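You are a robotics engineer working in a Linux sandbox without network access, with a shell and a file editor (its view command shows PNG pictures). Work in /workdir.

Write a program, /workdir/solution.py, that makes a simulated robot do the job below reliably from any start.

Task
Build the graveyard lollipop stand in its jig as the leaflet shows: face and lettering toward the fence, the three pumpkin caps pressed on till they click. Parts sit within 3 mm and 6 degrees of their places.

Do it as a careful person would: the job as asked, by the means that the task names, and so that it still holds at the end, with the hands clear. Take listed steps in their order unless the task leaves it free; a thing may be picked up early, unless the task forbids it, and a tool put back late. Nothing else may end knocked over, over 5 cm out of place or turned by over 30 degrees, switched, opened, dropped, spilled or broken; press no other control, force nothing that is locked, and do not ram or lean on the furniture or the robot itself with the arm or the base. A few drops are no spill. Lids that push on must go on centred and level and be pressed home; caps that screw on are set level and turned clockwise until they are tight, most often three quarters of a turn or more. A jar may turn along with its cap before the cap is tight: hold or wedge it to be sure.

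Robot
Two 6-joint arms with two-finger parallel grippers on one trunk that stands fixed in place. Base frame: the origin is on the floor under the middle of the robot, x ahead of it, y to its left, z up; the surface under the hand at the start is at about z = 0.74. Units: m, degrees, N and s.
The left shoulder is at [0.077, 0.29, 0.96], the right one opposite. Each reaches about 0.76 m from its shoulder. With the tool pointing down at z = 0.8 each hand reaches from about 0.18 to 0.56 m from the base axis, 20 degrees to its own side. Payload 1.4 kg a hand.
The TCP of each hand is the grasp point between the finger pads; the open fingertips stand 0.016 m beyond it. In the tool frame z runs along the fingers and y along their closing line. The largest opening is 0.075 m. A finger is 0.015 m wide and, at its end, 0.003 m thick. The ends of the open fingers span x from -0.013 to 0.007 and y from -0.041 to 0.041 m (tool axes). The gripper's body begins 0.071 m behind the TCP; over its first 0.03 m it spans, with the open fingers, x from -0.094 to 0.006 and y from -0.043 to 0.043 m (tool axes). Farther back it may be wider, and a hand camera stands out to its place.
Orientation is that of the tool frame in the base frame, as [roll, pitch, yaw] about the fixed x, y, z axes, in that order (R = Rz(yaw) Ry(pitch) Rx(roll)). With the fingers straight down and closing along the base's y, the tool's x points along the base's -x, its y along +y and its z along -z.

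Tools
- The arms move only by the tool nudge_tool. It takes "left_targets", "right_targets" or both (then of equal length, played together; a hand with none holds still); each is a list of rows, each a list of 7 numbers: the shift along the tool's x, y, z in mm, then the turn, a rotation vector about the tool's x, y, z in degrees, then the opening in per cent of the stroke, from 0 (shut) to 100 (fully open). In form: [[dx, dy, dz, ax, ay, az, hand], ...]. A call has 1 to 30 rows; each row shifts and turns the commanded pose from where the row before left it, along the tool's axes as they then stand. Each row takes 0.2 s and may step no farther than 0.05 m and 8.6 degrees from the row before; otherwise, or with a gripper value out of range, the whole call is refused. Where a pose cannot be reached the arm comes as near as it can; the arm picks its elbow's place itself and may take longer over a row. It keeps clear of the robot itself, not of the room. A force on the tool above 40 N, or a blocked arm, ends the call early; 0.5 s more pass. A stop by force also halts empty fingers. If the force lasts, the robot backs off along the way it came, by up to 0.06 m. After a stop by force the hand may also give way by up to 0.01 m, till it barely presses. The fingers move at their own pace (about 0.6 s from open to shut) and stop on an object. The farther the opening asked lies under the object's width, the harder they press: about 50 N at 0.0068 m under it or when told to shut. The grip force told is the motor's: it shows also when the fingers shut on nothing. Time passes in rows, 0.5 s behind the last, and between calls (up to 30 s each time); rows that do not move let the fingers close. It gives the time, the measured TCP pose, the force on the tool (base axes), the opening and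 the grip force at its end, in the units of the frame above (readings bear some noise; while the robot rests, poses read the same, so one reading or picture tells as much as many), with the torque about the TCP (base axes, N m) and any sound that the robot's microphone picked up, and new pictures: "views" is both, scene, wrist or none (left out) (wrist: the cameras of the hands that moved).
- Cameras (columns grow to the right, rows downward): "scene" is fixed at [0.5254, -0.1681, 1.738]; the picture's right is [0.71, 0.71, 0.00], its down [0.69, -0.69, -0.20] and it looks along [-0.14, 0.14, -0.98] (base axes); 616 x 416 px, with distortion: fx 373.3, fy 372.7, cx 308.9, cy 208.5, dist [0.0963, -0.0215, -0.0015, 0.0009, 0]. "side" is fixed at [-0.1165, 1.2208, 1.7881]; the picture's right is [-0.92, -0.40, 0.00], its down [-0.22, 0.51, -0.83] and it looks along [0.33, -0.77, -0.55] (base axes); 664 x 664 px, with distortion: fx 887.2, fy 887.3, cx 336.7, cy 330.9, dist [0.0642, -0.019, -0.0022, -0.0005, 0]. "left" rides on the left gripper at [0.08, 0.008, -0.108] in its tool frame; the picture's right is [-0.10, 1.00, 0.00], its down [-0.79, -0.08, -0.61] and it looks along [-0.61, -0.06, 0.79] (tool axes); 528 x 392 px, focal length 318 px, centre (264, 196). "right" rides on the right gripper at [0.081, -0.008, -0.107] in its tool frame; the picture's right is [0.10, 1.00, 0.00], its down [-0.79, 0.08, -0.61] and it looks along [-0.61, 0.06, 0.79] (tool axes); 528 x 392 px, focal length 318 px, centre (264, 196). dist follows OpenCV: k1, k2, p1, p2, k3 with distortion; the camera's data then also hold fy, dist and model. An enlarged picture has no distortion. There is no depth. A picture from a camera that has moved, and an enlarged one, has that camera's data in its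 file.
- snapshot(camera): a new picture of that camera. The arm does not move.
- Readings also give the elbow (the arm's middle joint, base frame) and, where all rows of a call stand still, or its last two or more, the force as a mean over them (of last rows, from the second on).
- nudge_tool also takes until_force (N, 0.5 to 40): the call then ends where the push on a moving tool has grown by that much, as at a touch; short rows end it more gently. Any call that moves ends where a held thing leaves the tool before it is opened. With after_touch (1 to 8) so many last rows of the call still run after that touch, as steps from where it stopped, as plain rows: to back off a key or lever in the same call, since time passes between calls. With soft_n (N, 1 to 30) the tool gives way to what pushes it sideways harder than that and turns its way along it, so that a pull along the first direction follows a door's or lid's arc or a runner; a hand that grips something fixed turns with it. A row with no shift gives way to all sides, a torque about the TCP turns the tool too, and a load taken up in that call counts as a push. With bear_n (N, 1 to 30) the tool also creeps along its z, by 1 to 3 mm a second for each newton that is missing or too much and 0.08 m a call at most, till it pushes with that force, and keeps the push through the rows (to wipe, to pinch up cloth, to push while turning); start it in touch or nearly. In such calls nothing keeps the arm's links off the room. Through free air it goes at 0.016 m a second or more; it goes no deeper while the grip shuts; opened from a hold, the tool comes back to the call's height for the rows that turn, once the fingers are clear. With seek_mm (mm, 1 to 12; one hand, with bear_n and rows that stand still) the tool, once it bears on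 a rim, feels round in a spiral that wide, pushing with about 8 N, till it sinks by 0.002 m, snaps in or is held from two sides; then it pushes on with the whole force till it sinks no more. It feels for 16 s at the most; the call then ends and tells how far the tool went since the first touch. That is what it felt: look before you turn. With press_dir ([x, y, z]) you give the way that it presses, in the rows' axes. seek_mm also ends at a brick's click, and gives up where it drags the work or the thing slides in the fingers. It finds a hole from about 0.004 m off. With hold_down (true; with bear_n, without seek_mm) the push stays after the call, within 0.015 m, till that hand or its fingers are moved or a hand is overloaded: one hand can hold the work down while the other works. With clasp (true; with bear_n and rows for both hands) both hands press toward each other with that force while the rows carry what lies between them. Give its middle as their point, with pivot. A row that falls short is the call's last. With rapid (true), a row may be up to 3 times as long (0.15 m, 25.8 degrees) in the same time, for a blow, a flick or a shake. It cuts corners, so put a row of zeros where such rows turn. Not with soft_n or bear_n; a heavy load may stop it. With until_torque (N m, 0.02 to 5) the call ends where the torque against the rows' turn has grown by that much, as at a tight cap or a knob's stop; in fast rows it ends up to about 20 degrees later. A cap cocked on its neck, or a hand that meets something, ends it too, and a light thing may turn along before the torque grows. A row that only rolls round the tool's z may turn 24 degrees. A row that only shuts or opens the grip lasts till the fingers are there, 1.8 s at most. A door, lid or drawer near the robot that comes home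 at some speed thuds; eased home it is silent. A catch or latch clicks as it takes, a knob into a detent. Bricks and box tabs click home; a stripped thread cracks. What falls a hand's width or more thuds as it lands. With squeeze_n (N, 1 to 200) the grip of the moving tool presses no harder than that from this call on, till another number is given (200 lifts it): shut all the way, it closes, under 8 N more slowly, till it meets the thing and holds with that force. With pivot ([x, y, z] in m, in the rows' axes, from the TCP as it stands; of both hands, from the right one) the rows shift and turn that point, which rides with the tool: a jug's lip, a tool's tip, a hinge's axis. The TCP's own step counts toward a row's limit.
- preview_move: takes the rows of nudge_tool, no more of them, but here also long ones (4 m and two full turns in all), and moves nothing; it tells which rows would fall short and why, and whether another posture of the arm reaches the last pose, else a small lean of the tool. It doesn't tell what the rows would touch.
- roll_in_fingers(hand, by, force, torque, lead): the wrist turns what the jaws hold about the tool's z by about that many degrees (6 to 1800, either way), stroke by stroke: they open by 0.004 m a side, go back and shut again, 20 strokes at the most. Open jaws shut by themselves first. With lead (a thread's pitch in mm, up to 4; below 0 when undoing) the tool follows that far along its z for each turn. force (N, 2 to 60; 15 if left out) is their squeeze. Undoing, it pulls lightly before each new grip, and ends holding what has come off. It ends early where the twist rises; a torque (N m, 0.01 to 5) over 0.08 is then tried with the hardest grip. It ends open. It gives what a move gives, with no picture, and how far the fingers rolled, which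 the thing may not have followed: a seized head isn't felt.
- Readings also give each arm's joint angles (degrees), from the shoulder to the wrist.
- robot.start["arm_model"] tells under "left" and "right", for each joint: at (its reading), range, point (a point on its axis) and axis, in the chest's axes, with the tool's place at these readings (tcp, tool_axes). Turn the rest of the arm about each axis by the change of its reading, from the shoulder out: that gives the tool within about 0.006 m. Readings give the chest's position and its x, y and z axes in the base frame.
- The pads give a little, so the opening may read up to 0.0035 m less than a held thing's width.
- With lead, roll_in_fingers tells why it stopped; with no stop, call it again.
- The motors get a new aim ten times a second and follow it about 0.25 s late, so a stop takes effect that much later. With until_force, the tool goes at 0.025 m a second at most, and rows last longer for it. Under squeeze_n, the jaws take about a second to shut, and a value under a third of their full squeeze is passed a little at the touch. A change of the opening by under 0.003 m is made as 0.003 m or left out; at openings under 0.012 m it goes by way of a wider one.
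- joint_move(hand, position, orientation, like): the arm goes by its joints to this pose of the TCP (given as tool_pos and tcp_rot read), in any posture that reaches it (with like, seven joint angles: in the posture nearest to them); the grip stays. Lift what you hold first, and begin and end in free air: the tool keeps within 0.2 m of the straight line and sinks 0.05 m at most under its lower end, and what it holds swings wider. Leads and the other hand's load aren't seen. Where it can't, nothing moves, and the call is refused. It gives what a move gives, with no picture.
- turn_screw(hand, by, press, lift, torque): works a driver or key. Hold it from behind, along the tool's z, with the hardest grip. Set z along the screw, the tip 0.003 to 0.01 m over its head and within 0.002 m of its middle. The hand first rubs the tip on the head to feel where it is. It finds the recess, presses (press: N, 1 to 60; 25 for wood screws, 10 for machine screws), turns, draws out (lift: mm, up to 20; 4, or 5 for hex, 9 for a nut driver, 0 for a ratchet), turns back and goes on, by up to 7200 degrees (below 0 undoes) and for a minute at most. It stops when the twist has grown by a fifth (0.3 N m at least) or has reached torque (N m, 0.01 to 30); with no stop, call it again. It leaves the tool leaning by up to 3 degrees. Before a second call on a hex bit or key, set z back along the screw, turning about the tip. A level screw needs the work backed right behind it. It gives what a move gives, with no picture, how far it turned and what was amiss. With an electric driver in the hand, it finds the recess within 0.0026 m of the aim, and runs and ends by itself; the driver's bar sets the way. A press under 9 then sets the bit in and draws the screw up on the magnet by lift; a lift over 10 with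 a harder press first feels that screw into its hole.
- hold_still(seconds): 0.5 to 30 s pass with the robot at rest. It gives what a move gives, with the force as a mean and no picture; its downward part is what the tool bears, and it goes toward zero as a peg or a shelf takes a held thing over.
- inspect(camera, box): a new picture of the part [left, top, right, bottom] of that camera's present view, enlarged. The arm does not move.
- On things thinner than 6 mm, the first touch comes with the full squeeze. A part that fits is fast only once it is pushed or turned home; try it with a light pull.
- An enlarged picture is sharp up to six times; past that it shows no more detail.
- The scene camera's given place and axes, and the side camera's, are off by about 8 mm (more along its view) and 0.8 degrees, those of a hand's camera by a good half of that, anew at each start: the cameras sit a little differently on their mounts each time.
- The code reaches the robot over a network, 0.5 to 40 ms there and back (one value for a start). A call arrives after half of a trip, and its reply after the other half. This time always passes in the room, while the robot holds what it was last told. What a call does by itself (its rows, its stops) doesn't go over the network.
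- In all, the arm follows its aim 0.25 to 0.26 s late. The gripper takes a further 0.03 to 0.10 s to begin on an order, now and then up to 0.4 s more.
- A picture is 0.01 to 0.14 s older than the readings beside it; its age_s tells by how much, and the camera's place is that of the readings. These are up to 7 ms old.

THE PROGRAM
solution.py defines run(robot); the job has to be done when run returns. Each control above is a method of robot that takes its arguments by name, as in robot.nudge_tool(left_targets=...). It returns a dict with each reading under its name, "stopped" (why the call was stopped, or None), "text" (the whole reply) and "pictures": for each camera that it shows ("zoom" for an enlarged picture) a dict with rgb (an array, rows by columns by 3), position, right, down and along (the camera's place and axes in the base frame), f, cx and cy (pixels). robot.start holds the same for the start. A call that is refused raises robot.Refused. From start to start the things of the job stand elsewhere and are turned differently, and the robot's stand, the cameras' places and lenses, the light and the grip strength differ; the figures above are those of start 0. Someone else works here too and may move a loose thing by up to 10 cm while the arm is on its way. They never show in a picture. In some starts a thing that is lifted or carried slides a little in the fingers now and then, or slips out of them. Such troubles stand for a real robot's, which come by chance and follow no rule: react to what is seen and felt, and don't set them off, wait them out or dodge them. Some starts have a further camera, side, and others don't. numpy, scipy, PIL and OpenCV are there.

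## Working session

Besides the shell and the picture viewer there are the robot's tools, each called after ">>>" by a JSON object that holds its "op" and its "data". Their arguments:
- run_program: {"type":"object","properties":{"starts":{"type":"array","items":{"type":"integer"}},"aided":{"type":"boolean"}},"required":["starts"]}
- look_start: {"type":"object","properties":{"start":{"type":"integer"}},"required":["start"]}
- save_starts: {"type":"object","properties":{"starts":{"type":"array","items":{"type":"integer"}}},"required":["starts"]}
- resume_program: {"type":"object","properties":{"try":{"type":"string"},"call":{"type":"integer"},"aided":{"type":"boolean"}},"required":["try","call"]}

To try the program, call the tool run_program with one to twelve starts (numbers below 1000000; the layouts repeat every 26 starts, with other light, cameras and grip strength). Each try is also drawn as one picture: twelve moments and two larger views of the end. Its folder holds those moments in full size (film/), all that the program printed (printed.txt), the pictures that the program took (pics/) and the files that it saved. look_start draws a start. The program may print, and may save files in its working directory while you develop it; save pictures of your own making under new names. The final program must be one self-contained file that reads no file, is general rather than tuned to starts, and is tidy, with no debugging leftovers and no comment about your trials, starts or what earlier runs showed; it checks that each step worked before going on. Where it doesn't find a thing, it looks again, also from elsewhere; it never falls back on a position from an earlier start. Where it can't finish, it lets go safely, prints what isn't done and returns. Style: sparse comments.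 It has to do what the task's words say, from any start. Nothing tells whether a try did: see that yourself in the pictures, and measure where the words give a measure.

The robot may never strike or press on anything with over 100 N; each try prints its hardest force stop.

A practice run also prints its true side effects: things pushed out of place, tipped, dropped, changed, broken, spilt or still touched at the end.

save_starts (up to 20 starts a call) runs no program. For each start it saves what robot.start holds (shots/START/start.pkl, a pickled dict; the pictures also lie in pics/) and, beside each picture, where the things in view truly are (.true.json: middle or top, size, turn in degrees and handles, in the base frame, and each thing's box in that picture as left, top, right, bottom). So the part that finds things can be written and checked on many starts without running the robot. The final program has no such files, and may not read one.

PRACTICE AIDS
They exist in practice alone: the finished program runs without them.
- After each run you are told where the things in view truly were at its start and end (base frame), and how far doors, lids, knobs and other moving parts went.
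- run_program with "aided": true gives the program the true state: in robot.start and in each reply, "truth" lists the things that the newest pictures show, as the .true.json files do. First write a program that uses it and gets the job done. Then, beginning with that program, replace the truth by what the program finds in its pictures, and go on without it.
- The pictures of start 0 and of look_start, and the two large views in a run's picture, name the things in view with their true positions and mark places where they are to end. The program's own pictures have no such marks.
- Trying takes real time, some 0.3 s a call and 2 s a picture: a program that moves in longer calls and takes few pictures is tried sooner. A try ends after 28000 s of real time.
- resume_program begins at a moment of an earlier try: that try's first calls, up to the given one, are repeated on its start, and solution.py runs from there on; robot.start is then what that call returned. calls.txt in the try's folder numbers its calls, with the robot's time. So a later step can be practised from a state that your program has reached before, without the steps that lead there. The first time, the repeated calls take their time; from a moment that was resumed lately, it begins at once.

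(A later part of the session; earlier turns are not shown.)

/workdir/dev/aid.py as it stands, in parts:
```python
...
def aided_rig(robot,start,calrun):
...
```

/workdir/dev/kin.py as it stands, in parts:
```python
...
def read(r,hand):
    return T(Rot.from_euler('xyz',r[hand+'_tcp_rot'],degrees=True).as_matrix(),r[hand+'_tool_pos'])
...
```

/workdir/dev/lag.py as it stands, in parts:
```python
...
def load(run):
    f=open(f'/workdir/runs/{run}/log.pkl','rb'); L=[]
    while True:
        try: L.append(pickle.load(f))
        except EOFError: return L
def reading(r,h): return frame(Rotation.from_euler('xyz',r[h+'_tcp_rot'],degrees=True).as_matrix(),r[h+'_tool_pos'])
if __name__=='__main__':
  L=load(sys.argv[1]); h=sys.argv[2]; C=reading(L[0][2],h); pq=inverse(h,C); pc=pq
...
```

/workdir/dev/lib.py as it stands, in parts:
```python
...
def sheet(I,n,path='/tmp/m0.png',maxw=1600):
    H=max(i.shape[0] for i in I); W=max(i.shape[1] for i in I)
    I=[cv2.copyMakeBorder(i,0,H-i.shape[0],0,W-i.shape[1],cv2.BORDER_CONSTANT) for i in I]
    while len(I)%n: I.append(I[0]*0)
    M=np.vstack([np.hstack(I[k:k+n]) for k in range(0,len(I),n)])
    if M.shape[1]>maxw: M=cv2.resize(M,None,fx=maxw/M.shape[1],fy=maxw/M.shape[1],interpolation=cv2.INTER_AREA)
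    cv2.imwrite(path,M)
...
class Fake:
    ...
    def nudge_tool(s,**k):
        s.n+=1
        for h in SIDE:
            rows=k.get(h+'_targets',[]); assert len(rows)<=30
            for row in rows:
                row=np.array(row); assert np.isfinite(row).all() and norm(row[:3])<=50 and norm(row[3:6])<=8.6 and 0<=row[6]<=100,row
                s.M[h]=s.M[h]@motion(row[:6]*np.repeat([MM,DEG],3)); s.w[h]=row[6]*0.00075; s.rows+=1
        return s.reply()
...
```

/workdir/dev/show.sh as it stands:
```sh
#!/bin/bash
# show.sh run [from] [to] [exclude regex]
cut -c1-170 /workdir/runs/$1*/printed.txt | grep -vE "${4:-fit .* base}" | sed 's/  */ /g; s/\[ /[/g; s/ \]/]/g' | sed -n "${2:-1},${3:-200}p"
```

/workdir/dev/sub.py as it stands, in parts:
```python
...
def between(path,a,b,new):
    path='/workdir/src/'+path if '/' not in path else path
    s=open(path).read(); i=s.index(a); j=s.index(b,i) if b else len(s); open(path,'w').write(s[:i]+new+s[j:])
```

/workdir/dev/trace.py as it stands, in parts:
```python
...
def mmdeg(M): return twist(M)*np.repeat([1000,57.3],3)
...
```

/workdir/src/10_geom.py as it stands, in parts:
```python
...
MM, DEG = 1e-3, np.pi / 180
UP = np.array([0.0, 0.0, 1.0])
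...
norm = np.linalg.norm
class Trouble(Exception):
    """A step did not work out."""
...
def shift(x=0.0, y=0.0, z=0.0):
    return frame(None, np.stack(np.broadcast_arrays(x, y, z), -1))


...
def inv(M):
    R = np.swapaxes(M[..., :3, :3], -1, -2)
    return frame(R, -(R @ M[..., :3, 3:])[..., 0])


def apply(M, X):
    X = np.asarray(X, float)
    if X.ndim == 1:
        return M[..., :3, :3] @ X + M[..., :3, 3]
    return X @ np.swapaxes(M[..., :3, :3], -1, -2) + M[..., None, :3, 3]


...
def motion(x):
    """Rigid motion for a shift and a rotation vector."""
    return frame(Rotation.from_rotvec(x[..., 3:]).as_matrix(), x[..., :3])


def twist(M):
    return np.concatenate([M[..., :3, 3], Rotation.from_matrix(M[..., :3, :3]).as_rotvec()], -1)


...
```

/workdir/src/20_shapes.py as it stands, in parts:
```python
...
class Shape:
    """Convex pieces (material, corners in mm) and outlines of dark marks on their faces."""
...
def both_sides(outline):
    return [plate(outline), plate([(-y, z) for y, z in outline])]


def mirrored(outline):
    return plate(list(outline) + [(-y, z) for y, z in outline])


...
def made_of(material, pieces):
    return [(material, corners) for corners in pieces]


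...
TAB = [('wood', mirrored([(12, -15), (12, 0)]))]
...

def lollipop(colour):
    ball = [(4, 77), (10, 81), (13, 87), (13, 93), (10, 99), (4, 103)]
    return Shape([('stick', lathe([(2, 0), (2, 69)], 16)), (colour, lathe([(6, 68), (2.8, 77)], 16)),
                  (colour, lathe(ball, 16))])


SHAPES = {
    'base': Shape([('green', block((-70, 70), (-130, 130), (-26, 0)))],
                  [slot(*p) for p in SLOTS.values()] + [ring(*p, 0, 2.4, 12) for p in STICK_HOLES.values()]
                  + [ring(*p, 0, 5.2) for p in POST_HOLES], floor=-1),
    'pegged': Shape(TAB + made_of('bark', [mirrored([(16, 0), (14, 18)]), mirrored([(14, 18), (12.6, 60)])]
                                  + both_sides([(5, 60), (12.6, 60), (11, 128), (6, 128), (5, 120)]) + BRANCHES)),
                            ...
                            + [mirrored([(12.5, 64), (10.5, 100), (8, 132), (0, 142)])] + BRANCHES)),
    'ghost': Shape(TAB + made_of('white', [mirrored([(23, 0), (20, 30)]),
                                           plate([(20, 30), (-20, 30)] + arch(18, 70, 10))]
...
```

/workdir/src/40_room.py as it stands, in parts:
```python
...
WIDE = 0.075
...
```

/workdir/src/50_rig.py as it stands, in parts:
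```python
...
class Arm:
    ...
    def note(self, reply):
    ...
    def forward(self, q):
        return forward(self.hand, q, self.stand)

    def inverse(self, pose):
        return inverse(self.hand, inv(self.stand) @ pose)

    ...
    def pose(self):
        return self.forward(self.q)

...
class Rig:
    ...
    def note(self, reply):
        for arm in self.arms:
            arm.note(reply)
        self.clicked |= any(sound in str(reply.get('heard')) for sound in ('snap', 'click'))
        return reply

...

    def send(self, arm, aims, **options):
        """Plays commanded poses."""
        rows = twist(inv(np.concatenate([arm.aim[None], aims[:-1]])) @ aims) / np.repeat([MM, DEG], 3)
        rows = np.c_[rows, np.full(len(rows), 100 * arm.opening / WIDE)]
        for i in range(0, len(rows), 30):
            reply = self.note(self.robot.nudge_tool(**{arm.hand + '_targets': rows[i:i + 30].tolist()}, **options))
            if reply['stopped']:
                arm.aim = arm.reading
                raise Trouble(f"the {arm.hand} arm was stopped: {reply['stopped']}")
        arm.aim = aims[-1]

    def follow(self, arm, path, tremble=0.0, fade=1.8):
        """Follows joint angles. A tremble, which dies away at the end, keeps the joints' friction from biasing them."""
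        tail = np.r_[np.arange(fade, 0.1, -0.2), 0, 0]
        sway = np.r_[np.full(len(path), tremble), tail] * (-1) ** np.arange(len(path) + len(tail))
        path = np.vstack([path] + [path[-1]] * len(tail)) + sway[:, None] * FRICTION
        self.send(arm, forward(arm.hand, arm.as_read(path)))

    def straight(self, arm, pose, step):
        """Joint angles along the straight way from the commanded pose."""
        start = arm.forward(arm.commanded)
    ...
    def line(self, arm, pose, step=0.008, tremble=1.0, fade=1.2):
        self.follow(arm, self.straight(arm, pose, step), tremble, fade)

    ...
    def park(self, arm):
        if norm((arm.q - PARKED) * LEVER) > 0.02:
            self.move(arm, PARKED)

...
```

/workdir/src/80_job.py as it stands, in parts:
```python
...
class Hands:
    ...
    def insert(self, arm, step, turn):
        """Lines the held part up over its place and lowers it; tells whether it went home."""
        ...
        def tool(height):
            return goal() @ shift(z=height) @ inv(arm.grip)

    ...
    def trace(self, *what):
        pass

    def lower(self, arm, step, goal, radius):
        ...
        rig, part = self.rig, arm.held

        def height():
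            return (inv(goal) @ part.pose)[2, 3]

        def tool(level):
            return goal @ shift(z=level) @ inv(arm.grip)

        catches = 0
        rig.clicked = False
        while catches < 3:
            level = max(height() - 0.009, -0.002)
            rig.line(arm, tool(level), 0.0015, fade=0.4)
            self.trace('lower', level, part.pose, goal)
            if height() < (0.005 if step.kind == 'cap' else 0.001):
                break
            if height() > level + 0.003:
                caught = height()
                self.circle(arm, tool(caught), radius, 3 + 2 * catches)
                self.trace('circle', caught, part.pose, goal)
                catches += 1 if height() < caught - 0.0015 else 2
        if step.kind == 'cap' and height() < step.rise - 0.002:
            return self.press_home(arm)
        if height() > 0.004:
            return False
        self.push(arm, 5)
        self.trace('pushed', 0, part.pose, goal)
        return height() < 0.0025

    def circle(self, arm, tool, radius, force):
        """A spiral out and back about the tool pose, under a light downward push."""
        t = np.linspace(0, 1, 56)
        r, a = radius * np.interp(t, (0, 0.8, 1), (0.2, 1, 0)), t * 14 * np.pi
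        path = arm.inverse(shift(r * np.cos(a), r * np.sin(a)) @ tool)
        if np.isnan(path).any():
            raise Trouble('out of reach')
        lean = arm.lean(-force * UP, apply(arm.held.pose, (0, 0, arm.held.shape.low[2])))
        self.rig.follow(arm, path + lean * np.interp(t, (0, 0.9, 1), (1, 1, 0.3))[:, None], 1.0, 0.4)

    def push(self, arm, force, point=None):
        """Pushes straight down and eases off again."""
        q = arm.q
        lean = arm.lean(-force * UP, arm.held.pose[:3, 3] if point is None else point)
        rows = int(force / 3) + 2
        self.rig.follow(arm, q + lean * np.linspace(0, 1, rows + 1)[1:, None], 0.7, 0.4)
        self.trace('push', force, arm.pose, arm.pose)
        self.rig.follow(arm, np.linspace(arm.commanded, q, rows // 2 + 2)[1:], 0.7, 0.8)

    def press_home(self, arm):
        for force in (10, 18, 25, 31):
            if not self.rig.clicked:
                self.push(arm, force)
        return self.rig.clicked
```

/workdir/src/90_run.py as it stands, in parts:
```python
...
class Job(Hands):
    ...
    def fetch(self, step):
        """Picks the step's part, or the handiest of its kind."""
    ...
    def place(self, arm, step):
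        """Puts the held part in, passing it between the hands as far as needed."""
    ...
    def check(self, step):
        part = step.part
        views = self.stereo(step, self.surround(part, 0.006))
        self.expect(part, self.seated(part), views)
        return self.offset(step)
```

View /workdir/start0/pics/000_side.png

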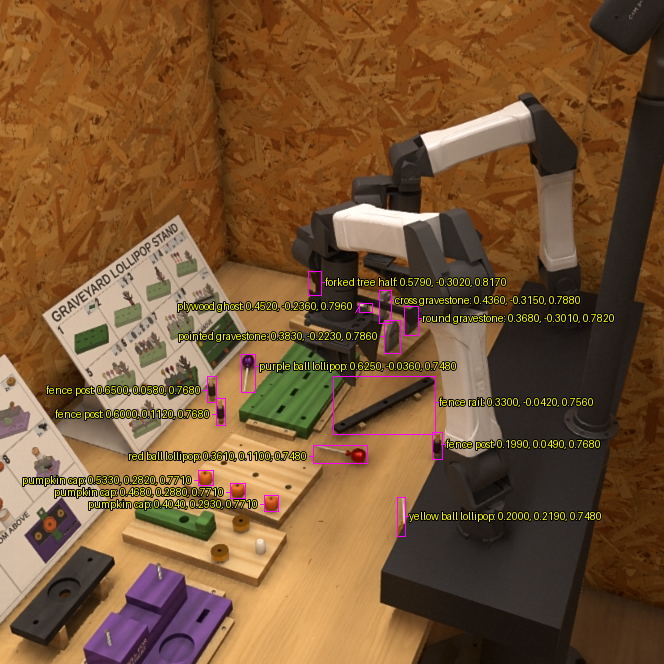

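```bash
cd /workdir && cat dev/lib.py && dev/show.sh 020 1 200 "fit .*" | tail -50; ls runs/020_start0 | head -60
```

```text
import glob as _g, pickle, json, sys, time
from scipy.optimize import least_squares
for _f in sorted(_g.glob('/workdir/src/[0-9]*.py')): exec(compile(open(_f).read(),_f,'exec'))
def campose(p): return frame(Rotation.from_matrix(np.array([p['right'],p['down'],p['along']]).T).as_matrix(),p['position'])
def loadpic(path):
    p=json.load(open(path+'.json')); p['rgb']=cv2.imread(path+'.png')[:,:,::-1].copy(); return p
def draw(view,items,blockers=(),sc=1):
    im=np.ascontiguousarray((255*(view.raw[:,:,::-1]/255)**0.7).astype(np.uint8))
    if sc!=1: im=cv2.resize(im,None,fx=sc,fy=sc,interpolation=cv2.INTER_CUBIC)
    for shape,pose in items:
        o=Outline(shape,pose,view,[b for b in blockers if b[1] is not pose],200)
        for uv,k in zip(o.uv,o.kind): cv2.circle(im,(int((uv[0]*sc-.5)*16),int((uv[1]*sc-.5)*16)),10,[(255,255,0),(255,0,255),(0,255,255)][k],-1,cv2.LINE_AA,4)
    return im
def sheet(I,n,path='/tmp/m0.png',maxw=1600):
    H=max(i.shape[0] for i in I); W=max(i.shape[1] for i in I)
    I=[cv2.copyMakeBorder(i,0,H-i.shape[0],0,W-i.shape[1],cv2.BORDER_CONSTANT) for i in I]
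    while len(I)%n: I.append(I[0]*0)
    M=np.vstack([np.hstack(I[k:k+n]) for k in range(0,len(I),n)])
    if M.shape[1]>maxw: M=cv2.resize(M,None,fx=maxw/M.shape[1],fy=maxw/M.shape[1],interpolation=cv2.INTER_AREA)
    cv2.imwrite(path,M)
np.set_printoptions(precision=3,suppress=True,linewidth=200)
def rect(view,F,ax,rng,sc=5,lev=0,step=10,gamma=0.55):
    (a0,a1),(b0,b1)=rng; sa,sb=np.sign(a1-a0),np.sign(b1-b0)
    a,b=np.meshgrid(np.arange(a0,a1,sa/sc),np.arange(b0,b1,sb/sc))
    X=np.full(a.shape+(3,),lev,float); X[...,ax[0]]=a; X[...,ax[1]]=b
    U=(view.project(apply(F,X.reshape(-1,3)*MM)).reshape(a.shape+(2,))-0.5).astype(np.float32)
    im=cv2.remap(view.raw[:,:,::-1].copy(),U[...,0],U[...,1],cv2.INTER_CUBIC)
    im=(255*(im/255)**gamma).astype(np.uint8); o=im.copy()
    for x in range(-400,400,step):
        if min(a0,a1)<=x<=max(a0,a1):
            u=int(round(abs(x-a0)*sc)); cv2.line(o,(u,0),(u,2000),(255,255,0),1); cv2.putText(im,str(x),(u+1,10),0,0.35,(255,255,255),1)
        if min(b0,b1)<=x<=max(b0,b1):
            v=int(round(abs(x-b0)*sc)); cv2.line(o,(0,v),(2000,v),(255,255,0),1); cv2.putText(im,str(x),(0,v-1),0,0.35,(255,255,255),1)
    return cv2.addWeighted(im,0.78,o,0.22,0)
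KIND={'pegged tree half':'pegged','forked tree half':'forked','round gravestone':'round','cross gravestone':'cross','pointed gravestone':'pointed','plywood ghost':'ghost','fence post':'post','fence rail':'rail','pumpkin cap':'cap','yellow ball lollipop':'yellow','purple ball lollipop':'purple','red ball lollipop':'red'}
def truepose(t):
    k=KIND[t['name']]; R=rz(t['yaw']+90) if t['tilt']==0 else rz(t['yaw'])@rx(t['tilt'])
    return k,frame(None,t['centre'])@R@frame(None,-SHAPES[k].middle)
class Fake:
    class Refused(Exception): pass
    def __init__(s,start=0):
        S=pickle.load(open(f'/workdir/shots/{start}/start.pkl','rb')); s.S=S; s.n=0; s.rows=0
        s.M={h:frame(Rotation.from_euler('xyz',S[h+'_tcp_rot'],degrees=True).as_matrix(),S[h+'_tool_pos']) for h in SIDE}; s.w={h:0.075 for h in SIDE}; s.block={h:0 for h in SIDE}
        s.start=s.reply()
    def reply(s):
        r=dict(stopped=None,text='',clock=s.rows*0.2+s.n*0.5,pictures={})
        for h,M in s.M.items():
            r.update({h+'_tool_pos':M[:3,3].copy(),h+'_tcp_rot':Rotation.from_matrix(M[:3,:3]).as_euler('xyz',degrees=True),h+'_joint angles':np.insert(inverse(h,M),2,0),h+'_grip_width':max(s.w[h],s.block[h]),h+'_ft_force':np.zeros(3)})
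        return r
    def nudge_tool(s,**k):
        s.n+=1
        for h in SIDE:
            rows=k.get(h+'_targets',[]); assert len(rows)<=30
            for row in rows:
                row=np.array(row); assert np.isfinite(row).all() and norm(row[:3])<=50 and norm(row[3:6])<=8.6 and 0<=row[6]<=100,row
                s.M[h]=s.M[h]@motion(row[:6]*np.repeat([MM,DEG],3)); s.w[h]=row[6]*0.00075; s.rows+=1
        return s.reply()
    def snapshot(s,camera):
        r=s.reply(); r['pictures']=s.S['pictures']; return r
def furnish(rig,base,truth):
    rig.first_base=base; rig.base=Thing('base',base); rig.things+=[rig.base]+surroundings(base)
    parts=[Thing(*truepose(t)) for t in truth]; rig.things+=parts; P={p.kind:p for p in parts}
    rig.things.append(fixture(P['pegged'].pose,(-172,104),(-72,72),(-20,0)))
    caps=[p for p in parts if p.kind=='cap']; rig.things.append(fixture(caps[1].pose,(-92,92),(-132,20),(-20,0)))
    for y in (-75,75): rig.things.append(fixture(P['rail'].pose,(-19,19),(y-5,y+5),(-12,0)))
    return parts
 [97] insert left tilt 70 at [0. 28. 70.]
 hover [-2.7 0.1 143.7] [-2.7 0.1 143.7 -1.1 -1.2 -0.9] F [0.3 0.5 0.] w 8.2 
 hover [0.7 0.6 132.3] [0.7 0.6 132.3 0.5 0.8 -0.2] F [0.2 0.5 0.] w 8.2 
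 lower 123.3 [-0.4 -0.4 126.2 0. 0.4 -0.] F [-0.1 1.2 0.6] w 8.2 
 lower 117.2 [-0.2 -0.2 119.6 -0. 0.3 -0.1] F [-0.1 1.1 0.4] w 8.2 
 lower 110.6 [-0.6 -0.2 113.9 -0. 0.3 -0.] F [-0.3 1.1 -0.2] w 8.2 
 circle 113.9 [4.9 3.4 101.5 1.3 -1.5 -0.1] F [0. 0. -0.7] w 8.2 
 lower 92.5 [0.8 0.6 92.9 -0. -0. -0.] F [-0.7 -0.2 -1.2] w 8.2 
 lower 83.9 [-1. 0.2 87.4 -0.3 0.3 -0.1] F [0.1 -0.9 1.] w 8.2 
 circle 87.4 [6.2 6.3 69. 2. -2. -0.7] F [0. 0.1 -0.3] w 8.2 
 lower 60.0 [4.1 1.1 65. -0.2 -1. 0.4] F [0.1 0. 2.] w 8.2 
Traceback (most recent call last):
 File "solution.py", line 1840, in run
 try: _run(L)
 ~~~~^^^
 File "solution.py", line 1820, in run
 arm=job.fetch(step); job.place(arm,step); print(' RESULT',np.array(job.check(step))*(1000,1),mmdeg(inv(rig.base.pose@step.at)@step.part.pose))
 ~~~~~~~~~^^^^^^^^^^
 File "solution.py", line 1730, in place
 elif self.insert(arm, step, turn):
 ~~~~~~~~~~~^^^^^^^^^^^^^^^^^
 File "solution.py", line 1800, in g
 print(f' [{self.rig.robot.n}] {name}',show(self,*a,**k)); return f(self,*a,**k)
 ~^^^^^^^^^^^^^
 File "solution.py", line 1630, in insert
 if self.lower(arm, step, goal(), radius * MM):
 ~~~~~~~~~~^^^^^^^^^^^^^^^^^^^^^^^^^^^^^^^^
 File "solution.py", line 1659, in lower
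 self.circle(arm, tool(caught), radius, 3 + 2 * catches)
 ~~~~~~~~~~~^^^^^^^^^^^^^^^^^^^^^^^^^^^^^^^^^^^^^^^^^^^^
 File "solution.py", line 1678, in circle
 self.rig.follow(arm, path + lean * np.interp(t, (0, 0.9, 1), (1, 1, 0.3))[:, None], 1.0, 0.4)
 ~~~~~~~~~~~~~~~^^^^^^^^^^^^^^^^^^^^^^^^^^^^^^^^^^^^^^^^^^^^^^^^^^^^^^^^^^^^^^^^^^^^^^^^^^^^^^
 File "solution.py", line 975, in follow
 self.send(arm, forward(arm.hand, arm.as_read(path)))
 ~~~~~~~~~^^^^^^^^^^^^^^^^^^^^^^^^^^^^^^^^^^^^^^^^^^^
 File "solution.py", line 964, in send
 reply = self.note(self.robot.nudge_tool(**{arm.hand + '_targets': rows[i:i + 30].tolist()}, **options))
 ~~~~~~~~~~~~~~~~~~~~~^^^^^^^^^^^^^^^^^^^^^^^^^^^^^^^^^^^^^^^^^^^^^^^^^^^^^^^^^^^^^^^
 File "solution.py", line 1834, in call
 t=_tm.time(); r=getattr(s._r,name)(**kw); s.wait+=_tm.time()-t; s.n+=1; s.put(name,kw,r); s.last=r; return r
 ~~~~~~~~~~~~~~~~~~^^^^^^
Refused: row 1 steps farther than a row can; nothing moved

calls 127 real 233 in calls 211
calls.txt
edges.pkl
film
film.png
fit_001_pegged.jpg
fit_002_pegged.jpg
fit_005_pegged.jpg
fit_008_pegged.jpg
fit_011_pegged.jpg
fit_012_forked.jpg
fit_013_forked.jpg
fit_014_forked.jpg
fit_015_forked.jpg
fit_016_forked.jpg
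fit_017_forked.jpg
fit_018_forked.jpg
fit_019_forked.jpg
fit_020_base.jpg
fit_022_pegged.jpg
fit_023_forked.jpg
fit_024_base.jpg
fit_026_pegged.jpg
fit_027_forked.jpg
log.pkl
pics
printed.txt
solution.py
```

```bash
cd /workdir && cat > dev/edges.py <<'E'
exec(open('/workdir/dev/lib.py').read())
def load_edges(runs,kind):
    out=[]
    for r in runs:
        f=open(_g.glob(f'/workdir/runs/{r}*/edges.pkl')[0],'rb')
        while True:
            try: e=pickle.load(f)
            except EOFError: break
            if e[0]==kind: out.append(e)
    return out
def flatplot(runs,kind,sc=7,maxsd=0.0012):
    sh=SHAPES[kind]; lo,hi=sh.low*1000-6,sh.high*1000+6
    W,H=int((hi[1]-lo[1])*sc),int((hi[2]-lo[2])*sc); im=np.full((H,W,3),255,np.uint8)
    P=lambda y,z:(int((hi[1]-y)*sc),int((hi[2]-z)*sc))
    for y in range(-60,61,10): cv2.line(im,P(y,-50),P(y,200),(230,230,230),1); cv2.putText(im,str(y),(P(y,0)[0],10),0,0.35,(0,0,0))
    for z in range(-20,150,10): cv2.line(im,P(-70,z),P(70,z),(230,230,230),1); cv2.putText(im,str(z),(0,P(0,z)[1]),0,0.35,(0,0,0))
    for e in sh.edges:
        cv2.line(im,P(*e[1:3]*1000),P(*e[4:6]*1000),(255,200,120),1)
    for k,(_,n,X,ek,mat,o,rays,st,inn,sd) in enumerate(load_edges(runs,kind)):
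        if sd>maxsd: continue
        ok=(st>0.25)&(np.abs(np.abs(X[:,0])-0.0045)<1e-5)&(np.abs(rays[:,0])>0.35)
        Y=(o+rays*((X[:,0]-o[0])/rays[:,0])[:,None])[ok]*1000
        for y,e in zip(Y,ek[ok]): cv2.circle(im,P(y[1],y[2]),1,[(0,0,220),(0,160,0),(200,0,200)][e],-1)
    return im
if __name__=='__main__':
    runs=sys.argv[1].split(','); sheet([flatplot(runs,k) for k in sys.argv[2:]],len(sys.argv)-2)
    for k in sys.argv[2:]:
        E=load_edges(runs,k); print(k,[(e[1],len(e[2]),round(e[9]*1000,2)) for e in E])
E
python3 dev/edges.py 020 pegged forked
```

```text
pegged [(1, 337, np.float64(1.68)), (2, 336, np.float64(0.53)), (2, 431, np.float64(0.53)), (5, 544, np.float64(0.22)), (5, 365, np.float64(0.22)), (8, 371, np.float64(0.19)), (8, 353, np.float64(0.19)), (11, 202, np.float64(0.28)), (11, 429, np.float64(0.28)), (22, 507, np.float64(0.95)), (26, 375, np.float64(0.87)), (26, 482, np.float64(0.87))]
forked [(12, 391, np.float64(2.12)), (13, 397, np.float64(0.45)), (13, 676, np.float64(0.45)), (14, 293, np.float64(0.88)), (15, 290, np.float64(1.04)), (16, 291, np.float64(1.06)), (17, 292, np.float64(0.79)), (18, 289, np.float64(0.81)), (19, 290, np.float64(0.81)), (23, 339, np.float64(0.32)), (23, 684, np.float64(0.32)), (27, 339, np.float64(0.31)), (27, 899, np.float64(0.31))]
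```

View /tmp/m0.png

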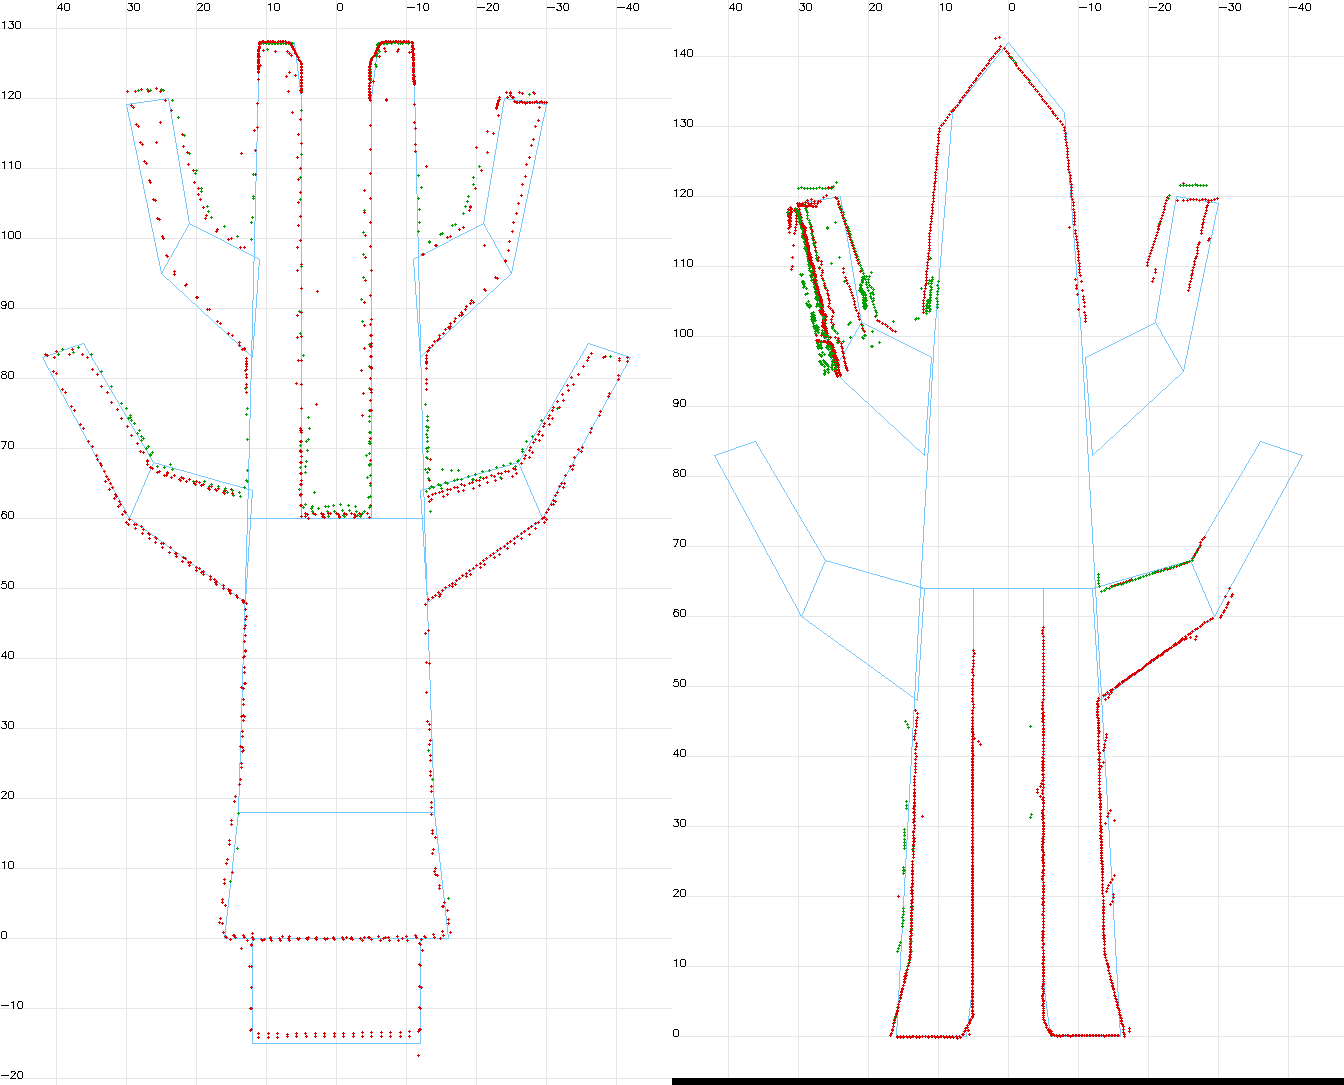

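```bash
cd /workdir && cat dev/sub.py && python3 - <<'E'
import sys; sys.path.insert(0,'dev')
from sub import *
between('src/20_shapes.py',"TAB = [","\n\ndef lollipop",'''TAB = [('wood', mirrored([(11.5, -15), (12, -13.5), (12, 0)]))]
BRANCHES = (both_sides([(12.9, 48), (29.7, 60), (26.3, 67.5), (12.5, 63.2)])
            + both_sides([(29.7, 60), (41.7, 83), (35.5, 84.7), (26.3, 67.5)])
            + both_sides([(12.4, 83.7), (23.5, 96), (18.5, 102.5), (11.4, 98.2)])
            + both_sides([(23.5, 96), (29.5, 119), (23.2, 121), (18.5, 102.5)]))
''')
between('src/20_shapes.py',"    'pegged': Shape(","    'ghost': Shape(",'''    'pegged': Shape(TAB + made_of('bark', [mirrored([(16.5, 0), (13.8, 12)]), mirrored([(13.8, 12), (12.8, 60)])]
                                  + both_sides([(5, 60), (12.8, 60), (12.5, 84), (11, 128), (6.5, 128), (5, 125)]) + BRANCHES)),
    'forked': Shape(made_of('bark', both_sides([(6.5, 0), (16.5, 0), (13.8, 12), (5, 12), (5, 3)])
                            + both_sides([(13.8, 12), (12.8, 62), (5, 62), (5, 12)])
                            + [mirrored([(12.8, 62), (12.5, 84), (11.6, 100), (9, 130), (0, 142)])] + BRANCHES)),
''')
between('src/50_rig.py',"    def send(self","    def follow(",'''    def send(self, arm, aims, **options):
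        """Plays commanded poses."""
        steps = twist(inv(np.concatenate([arm.aim[None], aims[:-1]])) @ aims) / np.repeat([MM, DEG], 3)
        rows = []
        for step in steps:
            count = int(max(norm(step[:3]) / 48, norm(step[3:]) / 8.4)) + 1
            parts = motion(np.arange(count + 1)[:, None] / count * step * np.repeat([MM, DEG], 3))
            rows += list(twist(inv(parts[:-1]) @ parts[1:]) / np.repeat([MM, DEG], 3))
        rows = np.c_[rows, np.full(len(rows), 100 * arm.opening / WIDE)]
        for i in range(0, len(rows), 30):
            try:
                reply = self.note(self.robot.nudge_tool(**{arm.hand + '_targets': rows[i:i + 30].tolist()}, **options))
            except self.robot.Refused as refusal:
                raise Trouble(f'a move was refused: {refusal}') from None
            arm.aim = arm.aim @ functools.reduce(np.matmul, motion(rows[i:i + 30, :6] * np.repeat([MM, DEG], 3)))
            if reply['stopped']:
                arm.aim = arm.reading
                raise Trouble(f"the {arm.hand} arm was stopped: {reply['stopped']}")

''')
between('src/80_job.py',"        catches = 0\n","    def push(",'''        catches = 0
        rig.clicked = False
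        while catches < 3:
            before = height()
            level = max(before - 0.009, -0.005)
            rig.line(arm, tool(level), 0.0015, fade=0.4)
            self.trace('lower', level, part.pose, goal)
            if height() < (0.005 if step.kind == 'cap' else 0.0015):
                break
            if height() > before - 0.002:
                caught = height()
                self.circle(arm, tool(caught), radius, 0.007 + 0.003 * catches)
                self.trace('circle', caught, part.pose, goal)
                catches += 1 if height() < caught - 0.002 else 2
        if step.kind == 'cap' and height() < step.rise - 0.002:
            return self.press_home(arm)
        if height() > 0.004:
            return False
        self.push(arm, 4)
        self.trace('pushed', 0, part.pose, goal)
        return height() < 0.0025

    def circle(self, arm, tool, radius, sink):
        """A spiral out and back about the tool pose, under a downward push that is spent after sinking so far."""
        t = np.linspace(0, 1, 56)
        r, a = radius * np.interp(t, (0, 0.8, 1), (0.2, 1, 0)), t * 14 * np.pi
        path = arm.inverse(shift(r * np.cos(a), r * np.sin(a)) @ tool)
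        if np.isnan(path).any():
            raise Trouble('out of reach')
        lean = arm.lean(-UP, apply(arm.held.pose, (0, 0, arm.held.shape.low[2])))
        lean *= sink / (arm.pose[2, 3] - arm.forward(arm.q + lean)[2, 3])
        self.rig.follow(arm, path + lean * np.interp(t, (0, 0.05, 0.9, 1), (0.3, 1, 1, 0.3))[:, None], 1.0, 0.4)

''')
E
cat > dev/harness.py <<'E'
import pickle as _pk, time as _tm, traceback as _tb
class Logged:
    def __init__(s,robot):
        s._r=robot; s.start=robot.start; s.Refused=robot.Refused; s.n=0; s.f=open('log.pkl','wb'); s.t0=_tm.time(); s.wait=0; s.put('start',{},robot.start)
    def put(s,name,kw,r):
        r=dict(r)
        if r.get('pictures'): r['pictures']={k:dict(p,rgb=cv2.imencode('.jpg',p['rgb'],[cv2.IMWRITE_JPEG_QUALITY,97])[1]) for k,p in r['pictures'].items()}
        _pk.dump((name,kw,r),s.f); s.f.flush()
    def __getattr__(s,name):
        def call(**kw):
            t=_tm.time(); r=getattr(s._r,name)(**kw); s.wait+=_tm.time()-t; s.n+=1; s.put(name,kw,r); s.last=r; return r
        return call
class _P(_pk.Pickler):
    def persistent_id(s,o):
        if isinstance(o,Logged): return ('robot',)
        if isinstance(o,Shape):
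            for k,v in SHAPES.items():
                if v is o: return ('shape',k)
        if isinstance(o,type) and globals().get(o.__name__) is o: return ('class',o.__name__)
class _U(_pk.Unpickler):
    def persistent_load(s,p): return s.robot if p[0]=='robot' else SHAPES[p[1]] if p[0]=='shape' else globals()[p[1]]
def checkpoint(job,tag):
    with open(f'state_{tag}.pkl','wb') as f: _P(f).dump((job.rig.robot.n,job))
    print(f'  checkpoint {tag} call {job.rig.robot.n}')
def restore(robot,run,tag):
    import glob
    u=_U(open(glob.glob(f'/workdir/runs/{run}*/state_{tag}.pkl')[0],'rb')); u.robot=robot; n,job=u.load()
    if robot is not None:
        robot.n=n; was=[a.reading for a in job.rig.arms]; job.rig.note(robot.start); print('restored',[round(norm((a.reading-w)[:3,3])*1000,2) for a,w in zip(job.rig.arms,was)])
    return job
_run=run
def run(robot):
    np.set_printoptions(precision=3,suppress=True,linewidth=200)
    L=Logged(robot)
    try: _run(L)
    except Exception: print(_tb.format_exc()[-1200:])
    print('calls',L.n,'real',round(_tm.time()-L.t0),'in calls',round(L.wait))
E
cat > dev/e9.py <<'E'
def run(robot):
    rig,parts=aided_rig(robot,0,'012_start0'); job=Job(rig)
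    for a in rig.arms: rig.park(a)
    for k in range(16):
        step=job.steps[k]; print('STEP',k,step.kind); checkpoint(job,k)
        try:
            arm=job.fetch(step); job.place(arm,step); print('  RESULT',np.array(job.check(step))*(1000,1),mmdeg(inv(rig.base.pose@step.at)@step.part.pose))
        except Trouble as t:
            print('TROUBLE',t)
            if any(a.held for a in rig.arms): return
E
python3 - <<'E'
import re
s=open('/workdir/dev/trace.py').read()
s="import builtins as _b\n_log=open('trace.txt','w')\ndef print(*a,**k):\n    _b.print(*a,file=_log,flush=True)\n    if str(a[0]).strip()[:5] in ('TROUB','calls','Trace','RESUL','resto') or 'Error' in str(a[0]): _b.print(*a)\n"+s
open('/workdir/dev/trace.py','w').write(s)
E
sed -i 's#printed.txt#trace.txt#' dev/show.sh; ./build.sh dev/aid.py dev/trace.py dev/e9.py dev/harness.py
```

```text
def sub(path,a,b):
    path='/workdir/src/'+path if '/' not in path else path
    s=open(path).read(); assert a in s,(path,a); open(path,'w').write(s.replace(a,b))
def between(path,a,b,new):
    path='/workdir/src/'+path if '/' not in path else path
    s=open(path).read(); i=s.index(a); j=s.index(b,i) if b else len(s); open(path,'w').write(s[:i]+new+s[j:])
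1876 solution.py
```

>>> {"op": "run_program", "data": {"starts": [0]}}

```text
start 0: the program ran to its end; ended at 858 s after 421 calls; force stops 0; side effects: gy post2 is still touched; picture: runs/021_start0/film.png
truly, at the start (base frame, m): pegged tree half middle [0.513, -0.289, 0.816], turned -101.0 degrees; forked tree half middle [0.579, -0.302, 0.817], turned -101.0 degrees; round gravestone middle [0.368, -0.301, 0.782], turned -101.0 degrees; cross gravestone middle [0.436, -0.315, 0.788], turned -101.0 degrees; pointed gravestone middle [0.383, -0.223, 0.786], turned -101.0 degrees; plywood ghost middle [0.452, -0.236, 0.796], turned -101.0 degrees; fence post middle [0.65, 0.058, 0.768], turned 169.0 degrees; fence post middle [0.199, 0.049, 0.768], turned -145.0 degrees; fence post middle [0.6, 0.112, 0.768], turned 70.0 degrees; fence rail middle [0.33, -0.042, 0.756], turned -118.0 degrees; yellow ball lollipop middle [0.2, 0.219, 0.748], turned -161.0 degrees; purple ball lollipop middle [0.625, -0.036, 0.748], turned 20.0 degrees; red ball lollipop middle [0.361, 0.11, 0.748], turned -96.0 degrees; pumpkin cap middle [0.404, 0.293, 0.771], turned -95.0 degrees; pumpkin cap middle [0.468, 0.288, 0.771], turned -95.0 degrees; pumpkin cap middle [0.533, 0.282, 0.771], turned -95.0 degrees
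truly, at the end (base frame, m): pegged tree half middle [0.521, -0.125, 0.824], turned -90.0 degrees; forked tree half middle [0.522, -0.126, 0.839], turned -1.0 degrees; round gravestone middle [0.499, 0.063, 0.79], turned -90.0 degrees; cross gravestone middle [0.499, 0.005, 0.796], turned -90.0 degrees; pointed gravestone middle [0.499, -0.053, 0.794], turned -90.0 degrees; plywood ghost middle [0.452, -0.236, 0.796], turned -101.0 degrees; fence post middle [0.65, 0.058, 0.768], turned 169.0 degrees; fence post middle [0.449, -0.139, 0.811], turned 2.0 degrees; fence post middle [0.6, 0.112, 0.768], turned 70.0 degrees; fence rail middle [0.33, -0.042, 0.756], turned -118.0 degrees; yellow ball lollipop middle [0.548, 0.079, 0.799], turned -176.0 degrees; purple ball lollipop middle [0.625, -0.036, 0.748], turned 20.0 degrees; red ball lollipop middle [0.553, 0.004, 0.799], turned 76.0 degrees; pumpkin cap middle [0.404, 0.293, 0.771], turned -95.0 degrees; pumpkin cap middle [0.468, 0.288, 0.771], turned -95.0 degrees; pumpkin cap middle [0.533, 0.282, 0.771], turned -95.0 degrees
  RESULT [0.478 0.132] [ 0.1    0.179  0.404 -0.078 -0.101 -0.035]
  RESULT [0.819 1.271] [-0.46  -0.705  0.489 -0.048  0.453 -1.187]
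  RESULT [4.976 4.937] [   0.87     1.036   -1.605    4.782   -5.319 -164.41 ]
TROUBLE no way to take a purple
  RESULT [3.462 3.324] [-0.238  0.339 -1.8    1.579  3.335 89.676]
TROUBLE no way to take a ghost
  RESULT [0.214 0.351] [-0.236  0.04  -0.091  0.074  0.108  0.325]
  RESULT [0.484 0.767] [ 0.041  0.103  0.453  0.6   -0.118  0.464]
  RESULT [0.765 0.459] [ 0.057  0.207  0.745  0.069 -0.162  0.423]
TROUBLE no place to look from
calls 421 real 664 in calls 598
```

```bash
cd /workdir && dev/show.sh 021 1 400 "fit .*|lower|push " | cut -c1-140
```

```text
STEP 0 pegged
 checkpoint 0 call 2
 [2] pick right pegged w9 tilt 20 at [0. 26. 103.]
 [20] insert right tilt 20 at [0. 26. 104.]
 hover [-2. -1.2 27.2] [-1.7 -1.2 27.2 -0.2 1. -0.3] F [0.3 -0.1 -0.6] w 8.6 
 hover [0.3 0.6 18.] [0.3 0.5 18. 0.2 -0.1 -0.1] F [-0.7 0. -0.4] w 8.6 
 pushed 0 [-1.1 0.4 0.3 0.1 0.1 -0.] F [-0.3 -0.4 0.] w 8.6 
 [42] let_go right w 8.6 F [-0.3 -0.4 0.]
 RESULT [0.478 0.132] [0.1 0.179 0.404 -0.078 -0.101 -0.035]
STEP 1 forked
 checkpoint 1 call 51
 [51] pick right forked w58 tilt 60 at [4. -0. 118.]
 [70] insert right tilt 60 at [4. -0. 117.]
 hover [-2.2 1.1 142.5] [-2.2 1.1 142.5 0.9 -0.5 0.1] F [-1.4 -0.2 -0.9] w 58.3 
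 hover [0.8 0.5 130.7] [0.8 0.5 130.7 0.1 -0.2 -0.] F [-0.8 -0.1 -0.1] w 58.3 
 pushed 0 [1.9 0.4 1.1 0.2 -0.3 -0.3] F [2.3 -0.7 -0.1] w 58.3 
 [104] let_go right w 58.3 F [2.3 -0.7 -0.1]
 RESULT [0.819 1.271] [-0.46 -0.705 0.489 -0.048 0.453 -1.187]
STEP 2 yellow
 checkpoint 2 call 114
 [114] pick left yellow w4 tilt 15 at [-1. 4. 58.]
 [128] hand_over from left to w26 tilt 70 at [-5. 1. 88.] gap 13.5
 [148] let_go left w 2.9 F [-0.5 0.1 -0.7]
 [151] insert right tilt 70 at [-4. 1. 88.]
 hover [2.9 -5. 32.1] [2.9 -5. 32.1 -2.3 -1.1 0.5] F [-0.5 0. -0.4] w 25.1 
 hover [-0.2 0.3 23.] [-0.2 0.3 23. 0. -0. -0.8] F [0.3 -0.3 -0.3] w 25.1 
 pushed 0 [-1.8 0.1 -0.7 0. 0.5 0.3] F [-0.3 -0.4 -0.1] w 25.1 
 [174] let_go right w 25.1 F [-0.3 -0.4 -0.1]
 RESULT [4.976 4.937] [0.87 1.036 -1.605 4.782 -5.319 -164.41]
STEP 3 purple
 checkpoint 3 call 183
TROUBLE no way to take a purple
STEP 4 red
 checkpoint 4 call 183
 [183] pick right red w26 tilt 13 at [0. 0. 90.]
 [202] insert right tilt 70 at [-0. -0. 90.]
 hover [0.1 -1.2 32.] [0.1 -1.2 32. -0.9 -0.1 0.4] F [0. -0.9 0.] w 24.1 
 hover [0.2 0.5 20.9] [0.2 0.5 20.9 -0.2 -0.1 0.7] F [0.2 -0.7 0.6] w 24.1 
 pushed 0 [0.9 -0.4 -0.7 0.1 -0.2 -0.3] F [-0.6 -0.8 0.5] w 24.1 
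 [223] let_go right w 24.1 F [-0.6 -0.8 0.5]
 RESULT [3.462 3.324] [-0.238 0.339 -1.8 1.579 3.335 89.676]
STEP 5 ghost
 checkpoint 5 call 232
TROUBLE no way to take a ghost
STEP 6 round
 checkpoint 6 call 232
 [232] pick right round w44 tilt 40 at [3. -0. 20.]
 [249] insert right tilt 40 at [4. -0. 20.]
 hover [-3.7 0.5 30.4] [-3.7 0.6 30.4 -0.3 0.1 1.] F [-0.2 -1.1 -0.8] w 42.6 
 hover [0.4 -0.6 18.9] [0.5 -0.6 18.9 -0. 0.3 -0.2] F [0.4 0.2 -0.2] w 42.6 
 circle 15.4 [-1.5 -0.3 14.8 -0.2 0.2 -0.] F [0.8 -0.5 -1.2] w 42.6 
 circle 14.9 [-2. -0.5 14.9 -0.2 0.5 0.2] F [0.2 -0.6 -0.3] w 42.6 
 hover [-0.1 1.2 18.8] [-0.1 1.2 18.8 0.2 -0. 0.1] F [-0.7 0.1 -0.5] w 42.6 
 circle 14.0 [-0.4 -0.1 12.4 -0. 0.2 0.1] F [-1. 0. -0.1] w 42.6 
 pushed 0 [0. 0.3 0.3 -0.1 -0.1 0.2] F [-0.1 0.1 0.] w 42.6 
 [292] let_go right w 42.6 F [-0.1 0.1 0.]
 RESULT [0.214 0.351] [-0.236 0.04 -0.091 0.074 0.108 0.325]
STEP 7 pointed
 checkpoint 7 call 302
 [302] pick right pointed w9 tilt 10 at [0. 1. 47.]
 [320] insert right tilt 10 at [-0. 1. 47.]
 hover [-0.9 0.9 28.3] [-1. 0.9 28.3 0. -0.1 0.] F [-0.4 1.5 -0.3] w 8.2 
 hover [-0.8 0.4 18.9] [-0.8 0.3 18.9 0.2 0.2 -0.1] F [-0.9 0.6 0.2] w 8.2 
 pushed 0 [0.3 0.3 1.1 0.2 -0.1 -0.1] F [0.5 -0.1 -0.4] w 8.2 
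 [341] let_go right w 8.2 F [0.5 -0.1 -0.4]
 RESULT [0.484 0.767] [0.041 0.103 0.453 0.6 -0.118 0.464]
STEP 8 cross
 checkpoint 8 call 350
 [350] pick right cross w44 tilt 30 at [2. -0. 45.]
 [367] insert right tilt 30 at [2. -0. 45.]
 hover [-2.1 1.1 29.7] [-2. 1.2 29.7 -0.1 0.4 -0.5] F [0.3 -0.2 -0.1] w 42.8 
 hover [0. -0.2 18.8] [-0. -0.2 18.8 0.1 -0.2 -0.1] F [-0.6 -0.9 0.2] w 42.8 
 pushed 0 [-0.3 0.2 2.4 0.1 0.1 -0.1] F [-1. -0.4 -0.4] w 42.8 
 [390] let_go right w 42.8 F [-1. -0.4 -0.4]
 RESULT [0.765 0.459] [0.057 0.207 0.745 0.069 -0.162 0.423]
STEP 9 post
 checkpoint 9 call 400
 [400] pick right post w15 tilt 10 at [0. 0. 17.]
 [419] insert right tilt 10 at [0. 0. 17.]
TROUBLE no place to look from
calls 421 real 664 in calls 598
```

View /workdir/runs/021_start0/film.png

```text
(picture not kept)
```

```bash
cd /workdir && python3 dev/edges.py 021 round pointed cross > /dev/null; grep "fit " runs/021_start0/trace.txt | awk '{k=$3; n[k]++; s[k]=s[k]" "$5} END{for(k in n) print k, s[k]}'
```

```text
cross  0.90 0.84 0.73 0.72 0.73 0.72 0.72 0.72 0.78
round  0.90 0.87 0.84 0.87 0.88 0.82
base  0.00 0.00 0.00 0.00 0.00 0.00 0.00 0.68
pegged  0.81 0.86 0.87 0.87 0.94 0.80 0.81 0.87
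red  0.60 0.61 0.81 0.85 0.61
yellow  0.76 0.70 0.61 0.67 0.69 0.62 0.62 0.62 0.85 0.83 0.65
pointed  0.88 0.90 0.80 0.84 0.85
post  0.95 0.80
forked  0.88 0.88 0.71 0.70 0.69 0.75 0.81
```

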